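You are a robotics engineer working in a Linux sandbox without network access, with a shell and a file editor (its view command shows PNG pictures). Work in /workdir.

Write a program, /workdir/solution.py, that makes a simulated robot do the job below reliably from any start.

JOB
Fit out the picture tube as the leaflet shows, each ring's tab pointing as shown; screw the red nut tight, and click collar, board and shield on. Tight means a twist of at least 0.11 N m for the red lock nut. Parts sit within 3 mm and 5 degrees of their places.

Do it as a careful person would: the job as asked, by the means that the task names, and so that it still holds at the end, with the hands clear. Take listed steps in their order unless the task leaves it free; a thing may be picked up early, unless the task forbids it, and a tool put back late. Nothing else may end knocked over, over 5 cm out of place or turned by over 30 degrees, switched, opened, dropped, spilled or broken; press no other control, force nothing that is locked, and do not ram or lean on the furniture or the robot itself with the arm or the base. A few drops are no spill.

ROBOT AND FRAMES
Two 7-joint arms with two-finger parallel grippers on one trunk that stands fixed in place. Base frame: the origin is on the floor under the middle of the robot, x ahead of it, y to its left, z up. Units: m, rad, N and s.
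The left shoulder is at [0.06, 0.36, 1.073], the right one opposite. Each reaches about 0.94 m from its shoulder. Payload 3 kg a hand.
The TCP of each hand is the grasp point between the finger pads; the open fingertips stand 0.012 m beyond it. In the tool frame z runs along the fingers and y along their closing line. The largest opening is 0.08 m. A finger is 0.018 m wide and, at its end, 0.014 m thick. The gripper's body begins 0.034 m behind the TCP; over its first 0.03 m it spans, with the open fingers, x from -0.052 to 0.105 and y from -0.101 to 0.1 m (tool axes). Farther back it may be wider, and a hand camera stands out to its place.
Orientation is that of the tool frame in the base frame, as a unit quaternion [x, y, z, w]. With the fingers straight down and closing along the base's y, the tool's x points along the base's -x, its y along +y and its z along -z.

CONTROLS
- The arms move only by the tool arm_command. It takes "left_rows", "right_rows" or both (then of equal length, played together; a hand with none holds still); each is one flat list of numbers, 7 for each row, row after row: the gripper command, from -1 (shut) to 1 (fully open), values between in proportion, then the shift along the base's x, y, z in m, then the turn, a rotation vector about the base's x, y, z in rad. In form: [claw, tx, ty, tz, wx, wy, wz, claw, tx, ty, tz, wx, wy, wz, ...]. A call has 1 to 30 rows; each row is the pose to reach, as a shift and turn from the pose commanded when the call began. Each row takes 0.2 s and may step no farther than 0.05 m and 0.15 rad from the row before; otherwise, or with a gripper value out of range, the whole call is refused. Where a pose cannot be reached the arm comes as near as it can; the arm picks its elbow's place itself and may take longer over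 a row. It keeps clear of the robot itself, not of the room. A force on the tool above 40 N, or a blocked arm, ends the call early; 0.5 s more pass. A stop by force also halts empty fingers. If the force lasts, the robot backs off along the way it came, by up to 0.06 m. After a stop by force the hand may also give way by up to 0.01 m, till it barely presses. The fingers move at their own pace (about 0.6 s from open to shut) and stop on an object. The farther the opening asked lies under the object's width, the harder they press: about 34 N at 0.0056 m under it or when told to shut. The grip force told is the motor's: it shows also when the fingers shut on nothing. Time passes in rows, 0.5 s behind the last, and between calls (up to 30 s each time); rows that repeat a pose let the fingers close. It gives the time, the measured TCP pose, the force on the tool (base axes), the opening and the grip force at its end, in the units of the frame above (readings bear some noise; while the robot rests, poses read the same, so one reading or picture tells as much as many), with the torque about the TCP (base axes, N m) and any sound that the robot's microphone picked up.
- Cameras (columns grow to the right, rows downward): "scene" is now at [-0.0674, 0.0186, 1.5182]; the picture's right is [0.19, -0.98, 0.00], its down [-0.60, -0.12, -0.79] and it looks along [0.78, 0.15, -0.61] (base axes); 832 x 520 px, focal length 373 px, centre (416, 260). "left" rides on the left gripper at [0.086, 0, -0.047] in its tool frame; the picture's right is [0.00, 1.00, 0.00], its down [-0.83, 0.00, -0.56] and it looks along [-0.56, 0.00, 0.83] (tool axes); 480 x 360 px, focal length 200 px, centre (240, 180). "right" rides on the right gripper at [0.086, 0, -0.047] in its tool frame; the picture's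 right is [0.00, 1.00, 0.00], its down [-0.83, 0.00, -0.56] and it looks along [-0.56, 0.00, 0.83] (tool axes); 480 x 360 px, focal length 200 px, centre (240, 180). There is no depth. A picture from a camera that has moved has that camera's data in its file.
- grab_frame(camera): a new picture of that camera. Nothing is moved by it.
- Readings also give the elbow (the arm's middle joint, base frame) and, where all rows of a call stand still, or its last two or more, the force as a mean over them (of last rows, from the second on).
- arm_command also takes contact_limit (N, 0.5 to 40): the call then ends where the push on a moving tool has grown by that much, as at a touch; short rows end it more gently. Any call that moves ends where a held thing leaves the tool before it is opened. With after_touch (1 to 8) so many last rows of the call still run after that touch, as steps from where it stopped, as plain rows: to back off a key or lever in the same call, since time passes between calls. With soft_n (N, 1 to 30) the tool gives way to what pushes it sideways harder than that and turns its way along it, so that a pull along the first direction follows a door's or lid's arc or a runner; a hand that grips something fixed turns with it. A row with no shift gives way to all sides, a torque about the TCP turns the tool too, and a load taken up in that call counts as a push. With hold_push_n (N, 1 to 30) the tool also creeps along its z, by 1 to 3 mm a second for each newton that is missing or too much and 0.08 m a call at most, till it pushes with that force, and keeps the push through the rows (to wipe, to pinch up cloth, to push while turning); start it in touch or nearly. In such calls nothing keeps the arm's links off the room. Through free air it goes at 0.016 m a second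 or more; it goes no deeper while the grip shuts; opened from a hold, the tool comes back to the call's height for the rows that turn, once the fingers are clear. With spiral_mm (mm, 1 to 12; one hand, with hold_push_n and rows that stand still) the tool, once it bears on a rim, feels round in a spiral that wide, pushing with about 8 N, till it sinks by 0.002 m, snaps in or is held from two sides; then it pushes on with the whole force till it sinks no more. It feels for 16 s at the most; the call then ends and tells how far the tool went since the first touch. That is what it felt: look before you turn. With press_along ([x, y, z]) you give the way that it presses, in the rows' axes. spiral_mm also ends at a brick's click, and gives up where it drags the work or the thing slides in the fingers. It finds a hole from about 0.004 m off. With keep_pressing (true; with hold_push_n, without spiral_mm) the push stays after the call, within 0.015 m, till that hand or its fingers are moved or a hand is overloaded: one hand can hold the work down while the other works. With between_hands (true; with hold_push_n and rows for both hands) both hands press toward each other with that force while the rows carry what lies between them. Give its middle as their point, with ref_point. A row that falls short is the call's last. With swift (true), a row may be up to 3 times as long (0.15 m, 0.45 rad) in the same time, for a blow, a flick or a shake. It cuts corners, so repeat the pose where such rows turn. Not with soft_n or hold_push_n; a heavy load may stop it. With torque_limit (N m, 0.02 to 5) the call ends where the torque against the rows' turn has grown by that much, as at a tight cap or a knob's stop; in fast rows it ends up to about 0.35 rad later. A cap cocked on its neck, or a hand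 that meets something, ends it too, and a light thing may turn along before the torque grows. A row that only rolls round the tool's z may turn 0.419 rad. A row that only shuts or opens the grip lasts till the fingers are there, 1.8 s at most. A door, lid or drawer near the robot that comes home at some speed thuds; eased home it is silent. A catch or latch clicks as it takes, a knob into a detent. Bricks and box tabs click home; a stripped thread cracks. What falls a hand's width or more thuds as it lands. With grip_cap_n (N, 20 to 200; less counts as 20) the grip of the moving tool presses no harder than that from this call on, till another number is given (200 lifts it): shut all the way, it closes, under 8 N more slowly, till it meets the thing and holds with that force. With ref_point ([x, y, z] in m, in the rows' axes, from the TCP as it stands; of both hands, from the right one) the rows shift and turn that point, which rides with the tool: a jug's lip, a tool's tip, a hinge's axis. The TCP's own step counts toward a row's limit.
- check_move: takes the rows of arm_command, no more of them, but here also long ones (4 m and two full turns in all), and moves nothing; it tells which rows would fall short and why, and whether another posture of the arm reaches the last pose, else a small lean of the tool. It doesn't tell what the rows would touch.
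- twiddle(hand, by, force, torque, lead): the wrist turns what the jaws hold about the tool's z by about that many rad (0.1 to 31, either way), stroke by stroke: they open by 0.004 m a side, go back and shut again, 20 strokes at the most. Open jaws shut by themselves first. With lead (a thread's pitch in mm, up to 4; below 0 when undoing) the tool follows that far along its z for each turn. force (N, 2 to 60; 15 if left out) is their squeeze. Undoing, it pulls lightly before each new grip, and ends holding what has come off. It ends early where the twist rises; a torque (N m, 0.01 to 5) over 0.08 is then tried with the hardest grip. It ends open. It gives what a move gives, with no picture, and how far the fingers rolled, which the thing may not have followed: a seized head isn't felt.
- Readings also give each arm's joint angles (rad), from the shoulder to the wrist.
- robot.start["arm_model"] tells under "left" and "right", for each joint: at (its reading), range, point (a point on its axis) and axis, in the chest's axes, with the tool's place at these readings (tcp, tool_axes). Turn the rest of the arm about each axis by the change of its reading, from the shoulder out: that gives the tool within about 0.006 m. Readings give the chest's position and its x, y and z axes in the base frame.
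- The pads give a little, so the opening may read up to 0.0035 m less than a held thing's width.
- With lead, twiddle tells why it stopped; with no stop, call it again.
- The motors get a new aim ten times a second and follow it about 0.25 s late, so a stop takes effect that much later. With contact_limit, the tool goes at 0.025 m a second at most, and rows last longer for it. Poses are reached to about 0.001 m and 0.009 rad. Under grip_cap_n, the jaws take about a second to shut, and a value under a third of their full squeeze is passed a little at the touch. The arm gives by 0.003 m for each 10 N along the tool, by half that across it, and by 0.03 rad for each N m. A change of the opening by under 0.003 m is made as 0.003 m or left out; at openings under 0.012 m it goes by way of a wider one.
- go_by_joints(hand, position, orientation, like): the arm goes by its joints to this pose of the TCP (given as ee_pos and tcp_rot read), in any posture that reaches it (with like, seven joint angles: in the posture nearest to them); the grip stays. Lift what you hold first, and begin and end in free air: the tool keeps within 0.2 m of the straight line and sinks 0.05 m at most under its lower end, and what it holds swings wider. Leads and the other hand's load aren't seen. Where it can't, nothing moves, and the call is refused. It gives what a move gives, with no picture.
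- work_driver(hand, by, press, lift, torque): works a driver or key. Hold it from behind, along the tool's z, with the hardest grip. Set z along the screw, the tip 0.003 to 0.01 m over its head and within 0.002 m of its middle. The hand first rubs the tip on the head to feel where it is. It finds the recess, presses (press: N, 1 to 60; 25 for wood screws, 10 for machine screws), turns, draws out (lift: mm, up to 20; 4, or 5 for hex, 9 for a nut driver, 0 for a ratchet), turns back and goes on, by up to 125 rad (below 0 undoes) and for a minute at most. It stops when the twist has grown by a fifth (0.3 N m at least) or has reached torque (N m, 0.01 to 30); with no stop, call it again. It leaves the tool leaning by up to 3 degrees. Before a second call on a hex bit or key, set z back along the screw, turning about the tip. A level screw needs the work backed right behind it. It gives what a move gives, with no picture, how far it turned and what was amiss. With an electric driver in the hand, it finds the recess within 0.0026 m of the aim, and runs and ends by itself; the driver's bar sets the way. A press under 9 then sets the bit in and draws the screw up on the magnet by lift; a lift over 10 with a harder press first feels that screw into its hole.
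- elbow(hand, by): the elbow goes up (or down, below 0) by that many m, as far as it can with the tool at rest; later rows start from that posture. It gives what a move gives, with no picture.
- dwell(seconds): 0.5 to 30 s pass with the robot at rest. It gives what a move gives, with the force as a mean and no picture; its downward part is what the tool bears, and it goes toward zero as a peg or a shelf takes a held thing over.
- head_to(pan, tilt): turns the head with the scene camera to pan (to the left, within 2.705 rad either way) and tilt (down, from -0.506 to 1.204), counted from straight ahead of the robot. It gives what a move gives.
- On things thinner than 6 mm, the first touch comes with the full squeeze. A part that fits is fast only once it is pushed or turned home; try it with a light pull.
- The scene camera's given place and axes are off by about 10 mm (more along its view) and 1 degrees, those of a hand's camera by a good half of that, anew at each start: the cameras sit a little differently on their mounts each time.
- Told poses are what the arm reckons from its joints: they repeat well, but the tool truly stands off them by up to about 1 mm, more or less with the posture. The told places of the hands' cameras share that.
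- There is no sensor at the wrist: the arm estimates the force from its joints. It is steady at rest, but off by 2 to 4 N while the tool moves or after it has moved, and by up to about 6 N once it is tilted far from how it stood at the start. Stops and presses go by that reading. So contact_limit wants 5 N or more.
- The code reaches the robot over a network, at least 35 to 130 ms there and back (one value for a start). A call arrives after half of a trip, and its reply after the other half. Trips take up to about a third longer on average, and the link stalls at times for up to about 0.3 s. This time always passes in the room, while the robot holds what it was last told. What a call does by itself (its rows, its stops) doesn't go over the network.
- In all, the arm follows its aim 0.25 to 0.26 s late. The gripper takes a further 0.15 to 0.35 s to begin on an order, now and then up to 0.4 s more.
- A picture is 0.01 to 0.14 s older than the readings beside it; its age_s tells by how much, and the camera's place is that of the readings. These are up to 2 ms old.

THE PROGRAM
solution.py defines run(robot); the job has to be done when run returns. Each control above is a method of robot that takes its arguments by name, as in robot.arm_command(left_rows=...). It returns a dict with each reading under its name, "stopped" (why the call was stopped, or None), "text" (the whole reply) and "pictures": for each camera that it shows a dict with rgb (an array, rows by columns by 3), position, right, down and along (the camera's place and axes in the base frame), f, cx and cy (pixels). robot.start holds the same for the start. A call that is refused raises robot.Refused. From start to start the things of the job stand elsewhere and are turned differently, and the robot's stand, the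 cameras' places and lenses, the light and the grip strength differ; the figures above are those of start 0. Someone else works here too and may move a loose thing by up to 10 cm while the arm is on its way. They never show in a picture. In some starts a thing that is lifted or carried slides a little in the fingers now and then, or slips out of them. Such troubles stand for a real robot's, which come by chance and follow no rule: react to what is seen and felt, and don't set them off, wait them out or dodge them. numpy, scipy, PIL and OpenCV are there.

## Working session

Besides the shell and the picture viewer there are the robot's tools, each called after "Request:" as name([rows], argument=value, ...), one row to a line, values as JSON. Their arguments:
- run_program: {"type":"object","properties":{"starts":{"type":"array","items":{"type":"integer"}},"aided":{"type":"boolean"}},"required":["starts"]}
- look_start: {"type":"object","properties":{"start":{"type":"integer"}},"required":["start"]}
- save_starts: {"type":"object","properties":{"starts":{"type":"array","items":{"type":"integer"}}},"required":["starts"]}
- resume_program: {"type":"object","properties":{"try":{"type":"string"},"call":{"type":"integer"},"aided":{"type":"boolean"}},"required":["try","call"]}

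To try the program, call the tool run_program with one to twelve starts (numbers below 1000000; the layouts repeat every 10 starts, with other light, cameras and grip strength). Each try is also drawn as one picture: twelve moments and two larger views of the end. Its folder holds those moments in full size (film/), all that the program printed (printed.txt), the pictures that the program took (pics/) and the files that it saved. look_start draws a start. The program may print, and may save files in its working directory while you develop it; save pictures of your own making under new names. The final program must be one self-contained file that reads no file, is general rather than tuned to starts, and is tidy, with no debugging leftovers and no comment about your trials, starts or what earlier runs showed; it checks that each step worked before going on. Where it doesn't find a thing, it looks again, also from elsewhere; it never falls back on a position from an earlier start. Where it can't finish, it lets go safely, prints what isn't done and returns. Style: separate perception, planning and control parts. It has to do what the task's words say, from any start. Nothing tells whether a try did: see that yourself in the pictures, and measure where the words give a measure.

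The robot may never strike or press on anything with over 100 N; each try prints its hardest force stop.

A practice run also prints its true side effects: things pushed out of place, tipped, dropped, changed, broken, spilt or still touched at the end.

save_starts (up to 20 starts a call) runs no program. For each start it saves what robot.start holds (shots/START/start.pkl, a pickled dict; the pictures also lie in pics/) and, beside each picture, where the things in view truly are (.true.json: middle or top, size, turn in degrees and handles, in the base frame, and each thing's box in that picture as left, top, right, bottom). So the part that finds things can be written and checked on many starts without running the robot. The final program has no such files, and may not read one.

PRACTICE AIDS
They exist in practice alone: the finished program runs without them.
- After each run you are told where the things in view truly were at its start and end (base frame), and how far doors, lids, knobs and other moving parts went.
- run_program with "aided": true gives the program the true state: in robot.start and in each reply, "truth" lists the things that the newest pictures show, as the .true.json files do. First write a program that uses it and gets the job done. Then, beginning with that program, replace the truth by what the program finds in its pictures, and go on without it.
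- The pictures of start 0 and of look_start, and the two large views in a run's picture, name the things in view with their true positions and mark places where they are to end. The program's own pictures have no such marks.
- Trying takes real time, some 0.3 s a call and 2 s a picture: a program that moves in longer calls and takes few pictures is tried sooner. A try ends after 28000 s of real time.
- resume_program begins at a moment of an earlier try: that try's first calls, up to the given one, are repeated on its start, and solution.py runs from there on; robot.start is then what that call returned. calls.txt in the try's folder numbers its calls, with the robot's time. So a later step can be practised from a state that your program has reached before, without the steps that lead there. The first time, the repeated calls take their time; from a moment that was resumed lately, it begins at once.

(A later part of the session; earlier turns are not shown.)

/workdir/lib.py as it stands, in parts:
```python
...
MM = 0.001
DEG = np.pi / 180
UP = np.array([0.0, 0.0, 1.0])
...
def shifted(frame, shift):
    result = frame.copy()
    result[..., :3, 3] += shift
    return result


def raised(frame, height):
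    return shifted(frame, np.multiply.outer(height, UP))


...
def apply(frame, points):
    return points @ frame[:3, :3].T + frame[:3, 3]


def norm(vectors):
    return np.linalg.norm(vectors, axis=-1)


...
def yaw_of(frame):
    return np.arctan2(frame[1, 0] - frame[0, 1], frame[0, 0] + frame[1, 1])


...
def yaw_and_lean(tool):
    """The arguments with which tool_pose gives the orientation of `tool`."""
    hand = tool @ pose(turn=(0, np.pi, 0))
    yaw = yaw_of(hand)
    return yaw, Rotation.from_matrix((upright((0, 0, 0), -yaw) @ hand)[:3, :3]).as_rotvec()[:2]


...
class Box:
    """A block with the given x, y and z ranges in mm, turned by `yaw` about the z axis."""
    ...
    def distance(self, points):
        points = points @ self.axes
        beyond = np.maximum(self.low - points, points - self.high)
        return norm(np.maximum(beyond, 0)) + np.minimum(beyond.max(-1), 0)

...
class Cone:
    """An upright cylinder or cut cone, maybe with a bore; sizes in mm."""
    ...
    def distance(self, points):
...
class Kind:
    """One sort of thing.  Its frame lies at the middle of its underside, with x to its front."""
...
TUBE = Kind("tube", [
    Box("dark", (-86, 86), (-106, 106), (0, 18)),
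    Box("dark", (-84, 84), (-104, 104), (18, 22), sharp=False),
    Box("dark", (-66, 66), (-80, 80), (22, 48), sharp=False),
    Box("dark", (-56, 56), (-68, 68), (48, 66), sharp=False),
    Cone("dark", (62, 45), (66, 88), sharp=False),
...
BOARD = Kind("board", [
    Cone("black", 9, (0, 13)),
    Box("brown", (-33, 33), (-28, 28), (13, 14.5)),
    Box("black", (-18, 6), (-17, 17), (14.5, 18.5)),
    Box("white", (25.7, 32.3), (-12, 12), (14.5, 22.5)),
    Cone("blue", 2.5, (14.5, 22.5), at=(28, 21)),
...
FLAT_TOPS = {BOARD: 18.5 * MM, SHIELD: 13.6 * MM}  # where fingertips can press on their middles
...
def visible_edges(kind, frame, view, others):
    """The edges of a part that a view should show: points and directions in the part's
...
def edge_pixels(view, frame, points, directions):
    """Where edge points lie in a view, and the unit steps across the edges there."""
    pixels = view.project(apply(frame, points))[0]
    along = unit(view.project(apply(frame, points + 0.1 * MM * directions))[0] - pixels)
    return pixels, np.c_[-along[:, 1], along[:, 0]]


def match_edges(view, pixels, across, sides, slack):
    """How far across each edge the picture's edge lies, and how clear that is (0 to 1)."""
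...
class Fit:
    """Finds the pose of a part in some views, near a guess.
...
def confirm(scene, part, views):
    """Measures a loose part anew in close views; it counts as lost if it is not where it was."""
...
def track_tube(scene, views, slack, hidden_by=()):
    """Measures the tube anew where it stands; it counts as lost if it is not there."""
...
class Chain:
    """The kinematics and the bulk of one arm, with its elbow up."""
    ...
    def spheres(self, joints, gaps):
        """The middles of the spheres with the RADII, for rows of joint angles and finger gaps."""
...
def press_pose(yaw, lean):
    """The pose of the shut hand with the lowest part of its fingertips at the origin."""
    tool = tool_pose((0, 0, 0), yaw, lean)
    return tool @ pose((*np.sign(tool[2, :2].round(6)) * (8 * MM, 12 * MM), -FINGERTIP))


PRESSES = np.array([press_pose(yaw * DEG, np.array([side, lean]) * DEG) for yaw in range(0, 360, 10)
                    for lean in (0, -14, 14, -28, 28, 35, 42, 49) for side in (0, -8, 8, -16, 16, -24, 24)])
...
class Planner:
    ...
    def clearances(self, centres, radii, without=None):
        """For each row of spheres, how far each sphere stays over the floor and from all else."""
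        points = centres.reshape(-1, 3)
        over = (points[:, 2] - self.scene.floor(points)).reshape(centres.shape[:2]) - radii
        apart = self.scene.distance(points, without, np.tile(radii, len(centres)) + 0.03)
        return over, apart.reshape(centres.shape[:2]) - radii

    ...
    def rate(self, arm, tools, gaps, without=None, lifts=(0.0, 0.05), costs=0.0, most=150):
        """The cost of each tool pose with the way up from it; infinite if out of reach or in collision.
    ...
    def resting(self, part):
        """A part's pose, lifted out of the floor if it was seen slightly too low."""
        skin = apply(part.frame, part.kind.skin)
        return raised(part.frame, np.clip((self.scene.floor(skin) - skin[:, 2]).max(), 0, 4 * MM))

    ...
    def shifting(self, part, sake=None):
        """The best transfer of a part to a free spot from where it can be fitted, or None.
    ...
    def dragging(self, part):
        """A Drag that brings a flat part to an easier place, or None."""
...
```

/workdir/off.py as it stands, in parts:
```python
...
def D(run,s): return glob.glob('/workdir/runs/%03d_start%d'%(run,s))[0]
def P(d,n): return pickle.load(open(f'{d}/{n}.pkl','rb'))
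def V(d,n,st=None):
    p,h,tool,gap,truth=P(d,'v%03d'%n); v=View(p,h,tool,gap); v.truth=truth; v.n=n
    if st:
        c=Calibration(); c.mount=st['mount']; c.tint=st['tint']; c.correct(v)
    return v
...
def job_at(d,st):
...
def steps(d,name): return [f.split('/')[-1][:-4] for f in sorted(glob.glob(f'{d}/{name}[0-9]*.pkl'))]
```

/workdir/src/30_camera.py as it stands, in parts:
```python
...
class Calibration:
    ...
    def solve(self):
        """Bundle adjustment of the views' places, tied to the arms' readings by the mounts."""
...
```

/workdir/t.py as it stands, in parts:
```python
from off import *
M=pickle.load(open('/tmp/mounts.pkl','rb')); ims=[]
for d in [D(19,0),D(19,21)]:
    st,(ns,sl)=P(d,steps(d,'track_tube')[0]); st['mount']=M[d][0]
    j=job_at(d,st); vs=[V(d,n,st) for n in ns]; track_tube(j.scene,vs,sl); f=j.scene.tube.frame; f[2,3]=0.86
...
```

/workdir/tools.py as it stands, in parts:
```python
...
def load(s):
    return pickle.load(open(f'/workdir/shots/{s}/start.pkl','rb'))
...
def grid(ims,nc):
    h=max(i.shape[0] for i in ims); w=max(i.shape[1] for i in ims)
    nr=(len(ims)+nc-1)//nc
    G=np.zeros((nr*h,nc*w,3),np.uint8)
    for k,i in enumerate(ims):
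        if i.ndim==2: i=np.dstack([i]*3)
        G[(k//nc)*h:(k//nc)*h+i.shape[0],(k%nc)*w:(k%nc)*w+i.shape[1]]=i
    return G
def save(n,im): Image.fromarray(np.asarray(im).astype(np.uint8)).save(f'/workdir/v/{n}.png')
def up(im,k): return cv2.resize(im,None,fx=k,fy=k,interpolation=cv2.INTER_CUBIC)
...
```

View /workdir/v/a.png

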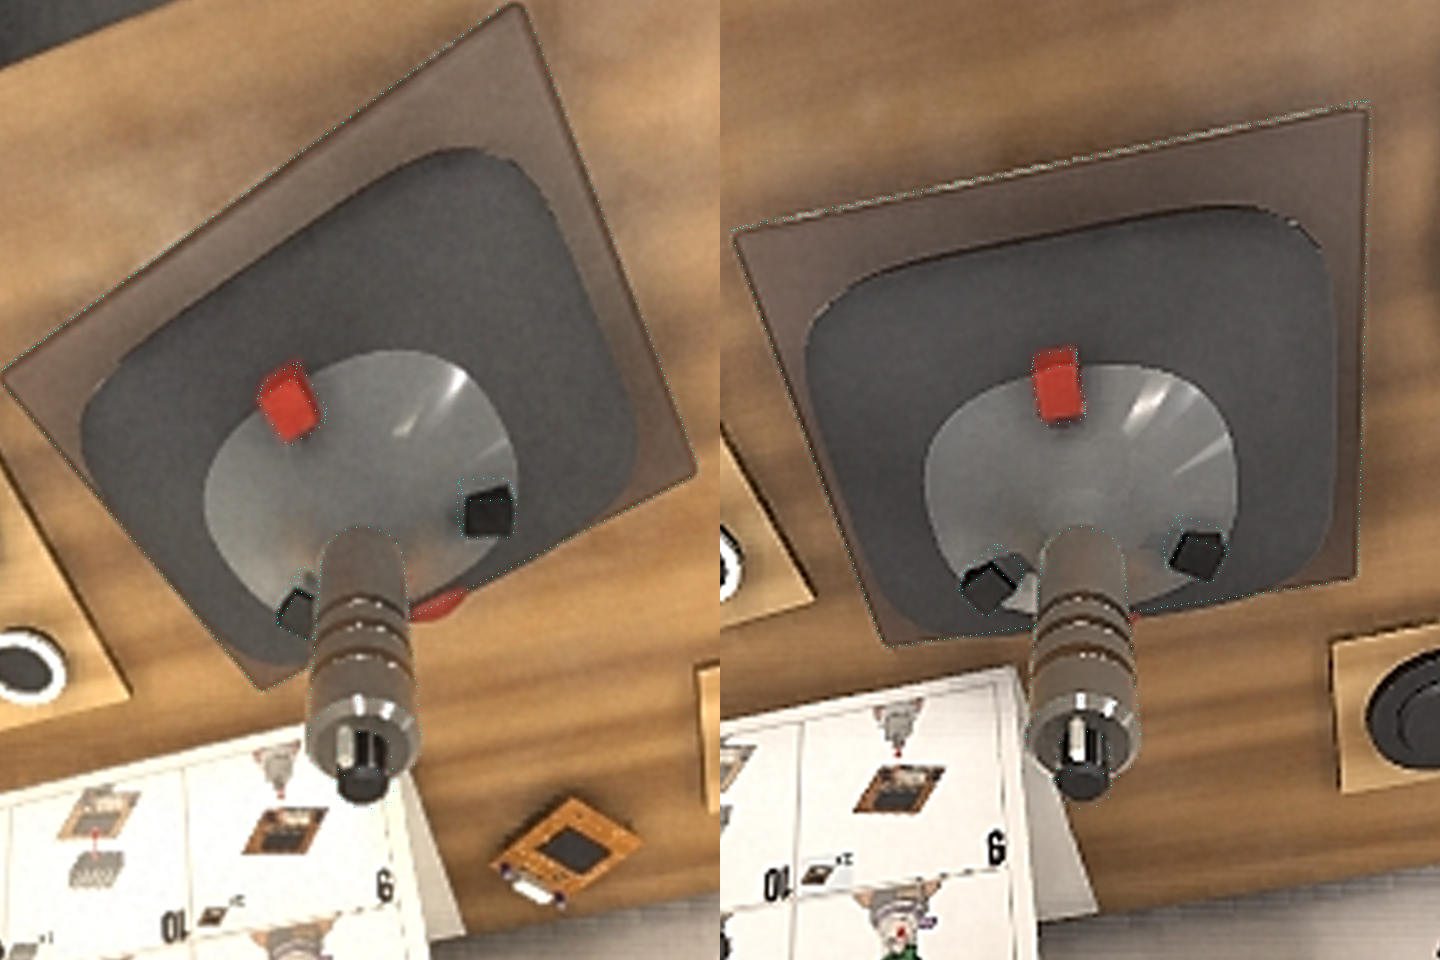

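```bash
cd /workdir; cat > t_tube.py <<'E'
from off import *
M=pickle.load(open('/tmp/mounts.pkl','rb')); S=[]
for d in M:
    st,(ns,sl)=P(d,steps(d,'track_tube')[0]); st['mount']=M[d][0]
    j=job_at(d,st); vs=[V(d,n,st) for n in ns]; track_tube(j.scene,vs,sl); f=j.scene.tube.frame; f[2,3]=0.86; S.append([vs,f])
def kind(p):
    sh=list(TUBE.shape)
    sh[0]=Box('dark',(-p['bx'],p['bx']),(-p['by'],p['by']),(0,p['bz']))
    sh[8]=Cone('grey',p['nr'],(131,p['nz'])); sh[9]=Cone('grey',(p['nr'],8),(p['nz'],p['cz']),sharp=False); sh[10]=Cone('black',p['pr'],(p['cz'],p['pz']))
    for i,c,y in((11,'red',0),(13,'black',120),(14,'black',-120)): sh[i]=Box(c,(p['w0'],p['w1']),(-p['ww'],p['ww']),(p['wb'],p['wz']),yaw=y*DEG)
    return Kind('tube',sh)
p=dict(bx=86,by=106,bz=18,nr=11,nz=204,cz=206,pr=5,pz=216,w0=30,w1=45,ww=6,wb=88,wz=104)
def cost(p):
    k=kind(p); tot=0;n=0
    for vs,f in S:
        for v in vs:
            pts,dirs,sides=visible_edges(k,f,v,[])
            px,ac=edge_pixels(v,f,pts,dirs); miss,clear=match_edges(v,px,ac,sides,1.0)
            tot+=(clear*np.exp(-.5*(miss/.6)**2)).sum(); n+=len(miss)
    return tot/n
for rnd in range(3):
    for s in S: s[1]=Fit(kind(p),s[0],s[1],[MM,MM,.01*MM,.01*DEG,.01*DEG,.3*DEG],search=False).frame
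    for key in p:
        ds=np.array([-1.5,-.75,0,.75,1.5])*(0.3 if key in('nr','pr') else 0.6 if key in ('bx','by','ww') else 1.5 if key in('bz','wb') else 1)
        c=np.array([cost({**p,key:p[key]+x}) for x in ds]); a=np.polyfit(ds,c,2)
        p[key]=round(float(p[key]+(np.clip(-a[1]/2/a[0],ds[0],ds[-1]) if a[0]<0 else ds[c.argmax()])),2)
    print(p,c.max(),flush=True)
    print([round(float(Fit(kind(p),s[0],s[1],[2*MM,2*MM,3*MM,.01*DEG,.01*DEG,.3*DEG],search=False).frame[2,3]*1000-860),1) for s in S])
E
OMP_NUM_THREADS=1 timeout 560 python3 t_tube.py
```

```text
{'bx': 85.95, 'by': 106.02, 'bz': 18.77, 'nr': 11.35, 'nz': 202.5, 'cz': 204.5, 'pr': 4.55, 'pz': 214.5, 'w0': 31.5, 'w1': 44.37, 'ww': 5.66, 'wb': 90.25, 'wz': 103.23} 0.33949015591712045
[0.1, -0.2, -0.8, 0.0, -0.5, -0.6, -0.8, 0.4, -0.7, -1.3, -0.0]
{'bx': 85.86, 'by': 105.94, 'bz': 18.63, 'nr': 11.19, 'nz': 202.41, 'cz': 204.38, 'pr': 4.64, 'pz': 214.14, 'w0': 31.25, 'w1': 44.6, 'ww': 5.68, 'wb': 92.5, 'wz': 102.94} 0.34157353162215814
[0.4, -0.0, -0.6, 0.3, -0.3, -0.5, -0.7, 0.6, -0.2, -1.1, 0.3]
{'bx': 85.83, 'by': 105.94, 'bz': 18.58, 'nr': 11.15, 'nz': 202.37, 'cz': 204.45, 'pr': 4.7, 'pz': 214.06, 'w0': 31.08, 'w1': 44.69, 'ww': 5.76, 'wb': 92.29, 'wz': 102.77} 0.3409109658645917
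[0.4, 0.0, -0.5, 0.4, -0.3, -0.4, -0.6, 0.7, 0.0, -1.1, 0.4]
```

```bash
cd /workdir; grep -n -i "shield" runs/019_start8/log.txt | sed 's/  */ /g' | cut -c1-420 | head -8; awk '$1>=869 && $1<=1100' runs/019_start8/log.txt | grep -v "arm_com" | sed 's/  */ /g' | cut -c1-200 | head -20; cat runs/019_start8/printed.txt | tail -30 | cut -c1-200
```

```text
2: 35 c26 find_things v14 tube [673, 146, 859]; coil [731, 472, 859]; yoke [785, 361, 865]; purple ring [687, -33, 876]; spacer [754, -167, 876]; green ring [687, -100, 876]; spacer [754, -100, 877]; yellow ring [686, -166, 877]; spacer [755, -34, 876]; nut [752, -234, 877]; collar [685, -233, 876]; board [952, 505, 858]; shield [584, -18, 859]; ring board [700, -133, 859] | 0.57/0.65 0.36/0.60 0.80/0.91 0.80/0.91 0.
32: 156 c88 find_things v30 tube [672, 145, 859]; yoke [740, 465, 860]; purple ring [687, -33, 876]; spacer [754, -167, 876]; green ring [687, -100, 876]; spacer [754, -100, 877]; yellow ring [686, -166, 877]; spacer [755, -34, 876]; nut [752, -234, 877]; collar [685, -233, 876]; board [825, 530, 860]; shield [584, -18, 859]; ring board [700, -133, 859] | 0.48/0.81 0.48/0.81 0.39/0.53 0.39/0.56
265: 883 c476 find_things v109 tube [673, 144, 859]; collar LOST; board [790, 335, 860]; shield [584, -18, 859]; ring board [700, -133, 859] | 0.23/0.33 0.23/0.31 0.08/0.32 0.09/0.32
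266: 910 c494 find_things v117 tube [674, 146, 860]; collar LOST; board [791, 338, 859]; shield [584, -19, 860]; ring board [700, -133, 860] | 0.58/0.64 0.48/0.56 0.53/0.85 0.53/0.85 0.39/0.53 0.41/0.54 0.32/0.42 0.36/0.41
267: 949 c512 find_things v125 tube [673, 146, 860]; collar [585, -13, 861]; board [790, 338, 860]; shield LOST; ring board [700, -133, 859] | 0.57/0.66 0.47/0.61 0.54/0.82 0.54/0.82 0.41/0.58 0.40/0.58 0.04/0.44 0.04/0.53
268: 949 c512 APPROACH shield
269: 949 c512 FIND shield
270: 971 c517 find_things v127 tube [673, 146, 860]; collar [585, -13, 861]; board [790, 338, 860]; shield [584, -18, 860]; ring board [700, -133, 859] | 0.13/0.49 0.24/0.46 0.15/0.05 0.18/0.43 0.80/0.95 0.79/0.98 0.50/0.29 0.45/0.60
 869 c469 fitted_pose v106 collar [673.2, 144.5, 1042.1] y-6 t1 ERR [ 0.2 -2.5 1.6] yaw 0 tilt 0 off[-0.2 -0. 3.2 0.1 -0.7 0. ] | 0.30/0.55 0.25/0.27 0.27/0.28 0.11/0.15
 873 c471 fitted_pose v107 collar None off | 0.22/0.45 0.25/0.23 0.25/0.25 0.10/0.17
 873 c471 FAILED the collar is not in its place
 873 c471 RECOVER
 876 c472 ATTEMPT collar
 876 c472 FIND collar
 883 c476 find_things v109 tube [673, 144, 859]; collar LOST; board [790, 335, 860]; shield [584, -18, 859]; ring board [700, -133, 859] | 0.23/0.33 0.23/0.31 0.08/0.32 0.09/0.32
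 910 c494 find_things v117 tube [674, 146, 860]; collar LOST; board [791, 338, 859]; shield [584, -19, 860]; ring board [700, -133, 860] | 0.58/0.64 0.48/0.56 0.53/0.85 0.53/0.85 0.39/0.53 0.41/0.54 0
 949 c512 find_things v125 tube [673, 146, 860]; collar [585, -13, 861]; board [790, 338, 860]; shield LOST; ring board [700, -133, 859] | 0.57/0.66 0.47/0.61 0.54/0.82 0.54/0.82 0.41/0.58 0.40/0.58 0
 949 c512 APPROACH shield
 949 c512 FIND shield
 971 c517 find_things v127 tube [673, 146, 860]; collar [585, -13, 861]; board [790, 338, 860]; shield [584, -18, 860]; ring board [700, -133, 859] | 0.13/0.49 0.24/0.46 0.15/0.05 0.18/0.43 0.80/0.95 
 982 c521 confirm v129 shield [583.8, -18.2, 860.0] y149 t0 ERR [ 0.8 -0.2 -0.2] yaw -0 tilt 0 | 0.88/0.86 0.87/0.97 0.87/0.92 0.83/0.97
 982 c521 TAKE shield right yaw 180 lean 18 cost 2.3 goal [0.64, -0.065, 0.868]
 993 c529 held_pose v130 shield [583.6, -17.8, 907.5] y149 t3 ERR [0.3 0.3 0.3] yaw -0 tilt 0 d[ 0.8 -0. 0.5 0. -2.4 -0. ] | 0.84/0.79 0.88/0.63
 993 c529 SET_DOWN
 995 c531 held_pose v131 shield [641.0, -64.1, 896.8] y179 t1 ERR [ 0.9 -0.1 -0.4] yaw -0 tilt 3 d[-1.5 -0.1 0.7 0. -1.4 0.1] | 0.65/0.73 0.70/0.81
1003 c536 APPROACH collar
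1012 c541 confirm v133 collar [585.5, -12.8, 860.9] y-0 t0 ERR [ -87.5 -159.8 -179.6] yaw 0 tilt 0 LOST | 0.00/0.00 0.00/0.00
1012 c541 FIND collar
237 attempt: the yoke is not in its place
728 attempt: the collar does not go on
819 attempt: the collar does not go on
873 attempt: the collar is not in its place
1084 find: the collar was not found
1231 find: the collar was not found
1321 find: the collar was not found
1406 find: the collar was not found
1588 find: the collar was not found
Stopped: the collar was not found. Not fitted: collar, board, shield.
cpu 311 views 255 loose ['collar', 'board', 'shield']
```

```bash
cd /workdir; cat > t.py <<'E'
from off import *
d=D(19,0); st,(ix,ns,old)=P(d,'confirm028'); j=job_at(d,st); p=j.scene.parts[ix]; pl=j.planner
print(p.frame[:3,3],yaw_of(p.frame)/DEG); dr=pl.dragging(p); print(dr and (dr.shift,dr.turn,dr.cost), pl.shifting(p))
confirm(j.scene,p,[V(d,n,st) for n in ns])
print(p.frame[:3,3],yaw_of(p.frame)/DEG); dr=pl.dragging(p); print(dr and (dr.shift,dr.turn,dr.cost), pl.shifting(p))
site=apply(pl.resting(p),UP*FLAT_TOPS[BOARD]); s=pl.rate(j.arms[0],shifted(PRESSES,site),0.,p,(0,.04),most=700); print(np.sort(s)[:10])
for i in np.argsort(s)[:6]: y,l=yaw_and_lean(PRESSES[i]); print(y/DEG,l/DEG)
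sc=j.scene; T=sc.table
xs=np.arange(.45,1.05,.002); ys=np.arange(.65,-.15,-.002); X,Y=np.meshgrid(xs,ys,indexing='ij')
ims=[]
for z in (.008,.06):
    D_=sc.distance(np.c_[X.ravel(),Y.ravel(),0*X.ravel()+T.level+z]).reshape(X.shape)[::-1]; ims.append(up(np.uint8(np.clip(D_/.06,0,1)*200+55*(D_>0)),2))
save('a',grid(ims,2))
E
OMP_NUM_THREADS=1 python3 t.py
```

```text
[0.96 0.21 0.86] -53.48738728881238
(array([-0.1,  0. ,  0. ]), -0.6981317007977318, np.float64(-2.02641781834736)) None
[0.96 0.21 0.86] -52.83609543768077
None None
[inf inf inf inf inf inf inf inf inf inf]
0.0 [ 0. -0.]
9.813122231618582e-16 [-8. -0.]
-9.813122231618582e-16 [ 8. -0.]
1.9722683633602456e-15 [-16.  -0.]
-1.9722683633602456e-15 [16. -0.]
2.9828952054692923e-15 [-24.  -0.]
```

View /workdir/v/a.png

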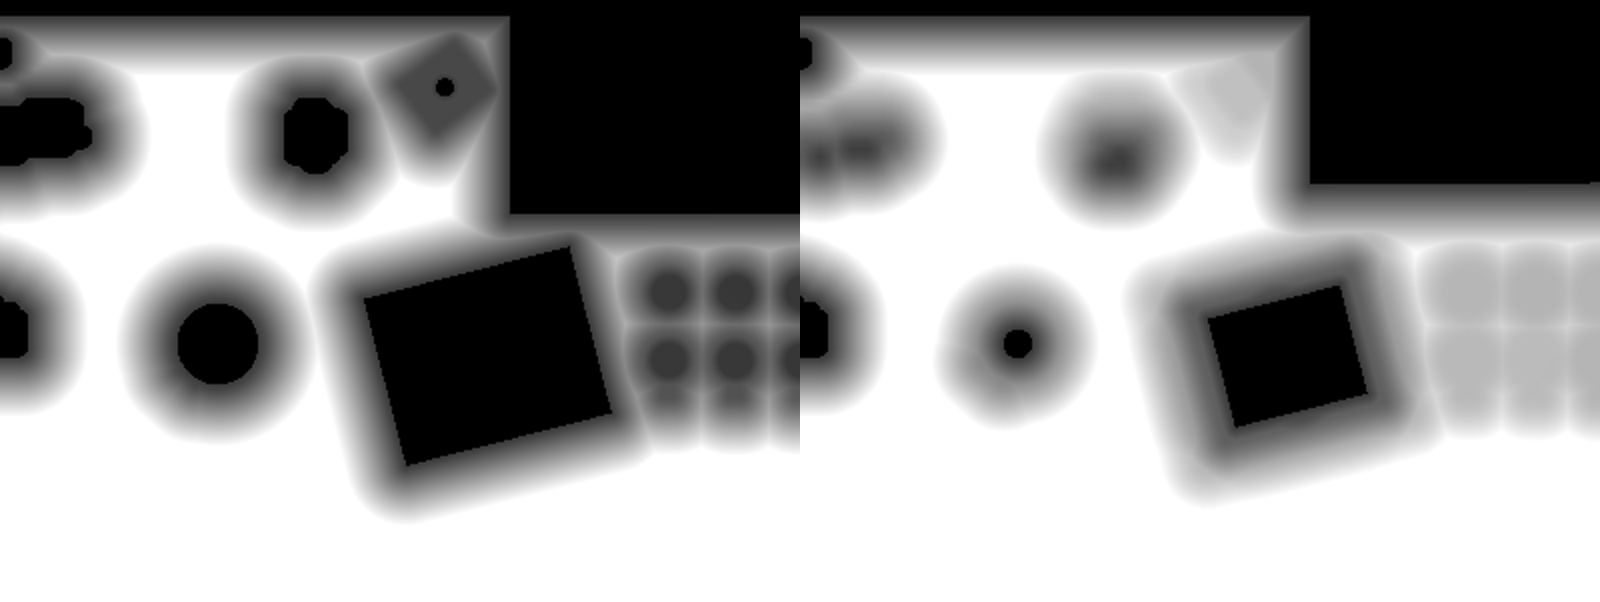

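```bash
cd /workdir; cat > t.py <<'E'
from off import *
d=D(19,0); st,(ix,ns,old)=P(d,'confirm028'); j=job_at(d,st); p=j.scene.parts[ix]; pl=j.planner
confirm(j.scene,p,[V(d,n,st) for n in ns]); arm=j.arms[0]
site=apply(pl.resting(p),UP*FLAT_TOPS[BOARD])
PR=np.array([press_pose(yaw * DEG, np.array([side, lean]) * DEG) for yaw in range(0, 360, 5) for lean in range(-56,57,7) for side in range(-48,49,8)])
for name,PP in(('now',PRESSES),('more',PR)):
  for lift in (0,0.04):
    tools=raised(shifted(PP,site),lift); jo,strain=arm.chain.solve(tools); ok=np.flatnonzero(np.isfinite(strain))
    over,apart=pl.clearances(arm.chain.spheres(jo[ok],0.),Chain.RADII,p)
    m=np.minimum(apart.min(1),(over-3*MM*(Chain.RADII>0)).min(1)+1)
    print(name,lift,len(ok),(m>0.0007).sum())
    for i in np.argsort(-m)[:7]:
        y,l=yaw_and_lean(PP[ok[i]]); k=apart[i].argmin(); c=arm.chain.spheres(jo[ok[i]][None],0.)[0][k]
        print('  yaw %.0f'%(y/DEG),l/DEG,'m %.1f over %.1f'%(m[i]*1000,over[i].min()*1000),'strain %.2f'%strain[ok[i]],k,len(Chain.HAND),c,jo[ok[i]],'%.3f'%norm(tools[ok[i],:3,3]-.2*tools[ok[i],:3,2]-arm.chain.shoulder))
print(arm.chain.low,arm.chain.high, j.scene.table.frame[:3,3],j.scene.table.half)
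E
OMP_NUM_THREADS=1 python3 t.py
```

```text
now 0 20 0
  yaw 180 [16. 42.] m -32.1 over 17.6 strain 1.94 62 143 [0.91 0.11 0.94] [ 0.18  1.31  0.    0.7   0.36  0.38 -3.24] 0.777
  yaw 170 [ 8. 42.] m -34.3 over 17.9 strain 2.28 64 143 [0.92 0.11 0.94] [ 0.18  1.32  0.    0.66  0.3   0.43 -3.37] 0.781
  yaw 160 [-8. 42.] m -40.0 over 17.9 strain 2.32 146 143 [0.71 0.17 1.  ] [ 0.16  1.33  0.    0.66  0.01  0.4  -3.34] 0.781
  yaw -170 [16. 42.] m -40.3 over 17.6 strain 1.78 146 143 [0.7  0.15 1.  ] [ 0.18  1.31  0.    0.71  0.02  0.33 -2.81] 0.776
  yaw 180 [ 8. 42.] m -41.3 over 17.9 strain 1.74 62 143 [0.92 0.11 0.93] [ 0.18  1.33  0.    0.66  0.01  0.4  -2.97] 0.780
  yaw 170 [ 0. 42.] m -41.3 over 18.1 strain 1.79 146 143 [0.71 0.16 1.01] [ 0.17  1.33  0.    0.67  0.01  0.41 -3.15] 0.781
  yaw 160 [-16.  42.] m -43.9 over 17.6 strain 1.67 145 143 [0.74 0.18 0.96] [ 0.16  1.31  0.    0.7  -0.34  0.37 -3.06] 0.777
now 0.04 35 3
  yaw 120 [-24.  49.] m 16.2 over 48.7 strain 1.23 4 143 [0.95 0.18 1.03] [0.15 1.24 0.   0.73 0.94 0.44 1.52] 0.772
  yaw 130 [-16.  49.] m 9.4 over 57.6 strain 2.00 64 143 [0.88 0.16 0.95] [0.15 1.25 0.   0.71 0.8  0.45 1.82] 0.776
  yaw 120 [-24.  42.] m 2.0 over 52.6 strain 1.92 146 143 [0.73 0.18 1.1 ] [0.15 1.26 0.   0.67 0.64 0.48 1.78] 0.781
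  yaw -170 [24. 35.] m -23.7 over 56.1 strain 1.38 63 143 [0.94 0.12 1.  ] [ 0.16  1.28  0.    0.63  0.35  0.54 -3.04] 0.787
  yaw 180 [16. 42.] m -28.4 over 57.6 strain 1.40 146 143 [0.71 0.16 1.07] [ 0.18  1.21  0.    0.78  0.35  0.39 -3.23] 0.776
  yaw 170 [ 8. 42.] m -28.5 over 57.9 strain 1.69 146 143 [0.71 0.16 1.07] [ 0.18  1.22  0.    0.75  0.29  0.45 -3.36] 0.781
  yaw 180 [-8. 49.] m -34.6 over 57.8 strain 1.04 98 143 [0.93 0.12 0.97] [ 0.15  1.18  0.    0.84 -0.72  0.37 -2.41] 0.767
more 0 473 29
  yaw 110 [-32.  49.] m 14.2 over -3.3 strain 1.71 4 143 [0.93 0.18 0.98] [0.15 1.34 0.   0.63 1.14 0.46 1.19] 0.772
  yaw 130 [-16.  56.] m 11.9 over 14.5 strain 1.85 143 143 [0.76 0.25 0.98] [0.16 1.34 0.   0.65 1.13 0.41 1.52] 0.769
  yaw -40 [ -8. -56.] m 9.0 over -33.2 strain 1.36 14 143 [0.87 0.15 0.94] [ 0.12  1.34  0.    0.62  1.11  0.66 -1.32] 0.785
  yaw 140 [ 8. 56.] m 9.0 over 15.6 strain 2.13 64 143 [0.87 0.15 0.94] [0.12 1.34 0.   0.62 1.11 0.66 1.82] 0.785
  yaw 105 [-40.  49.] m 8.8 over -15.2 strain 1.53 0 143 [0.86 0.28 0.96] [0.16 1.31 0.   0.69 1.38 0.42 0.87] 0.764
  yaw 110 [-48.  56.] m 8.5 over -29.4 strain 1.59 143 143 [0.76 0.24 0.99] [0.17 1.29 0.   0.72 1.96 0.35 0.35] 0.743
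  yaw 120 [-24.  56.] m 7.7 over 4.5 strain 1.69 0 143 [0.87 0.29 0.96] [0.15 1.34 0.   0.64 1.25 0.45 1.26] 0.770
more 0.04 731 116
  yaw -35 [-16. -56.] m 26.4 over 7.3 strain 1.08 17 143 [0.88 0.17 0.99] [ 0.1   1.27  0.    0.65  1.12  0.73 -1.2 ] 0.787
  yaw 105 [-40.  56.] m 24.7 over 21.6 strain 0.79 0 143 [0.86 0.29 0.98] [0.13 1.21 0.   0.78 1.56 0.51 0.75] 0.761
  yaw -95 [ 48. -28.] m 24.5 over 20.1 strain 1.02 64 143 [1.   0.25 1.02] [ 0.16  1.21  0.    0.77  1.02  0.44 -2.28] 0.769
  yaw 115 [-32.  56.] m 23.4 over 33.0 strain 1.06 4 143 [0.93 0.19 1.02] [0.16 1.21 0.   0.78 1.41 0.42 1.02] 0.758
  yaw -40 [ -8. -56.] m 23.1 over 6.8 strain 0.76 17 143 [0.88 0.16 0.98] [ 0.12  1.23  0.    0.72  1.1   0.67 -1.3 ] 0.782
  yaw 140 [ 8. 56.] m 23.1 over 55.6 strain 1.59 61 143 [0.88 0.16 0.98] [0.12 1.23 0.   0.72 1.1  0.67 1.84] 0.782
  yaw -25 [-24. -56.] m 23.1 over 7.3 strain 0.75 14 143 [0.89 0.16 1.  ] [ 0.11  1.23  0.    0.72  1.23  0.67 -1.15] 0.779
[-2.66 -1.53 -2.66  0.62 -2.66  0.3  -3.45] [2.66 1.53 2.66 2.84 2.66 2.92 1.88] [0.79 0.25 0.86] [0.24 0.55]
```

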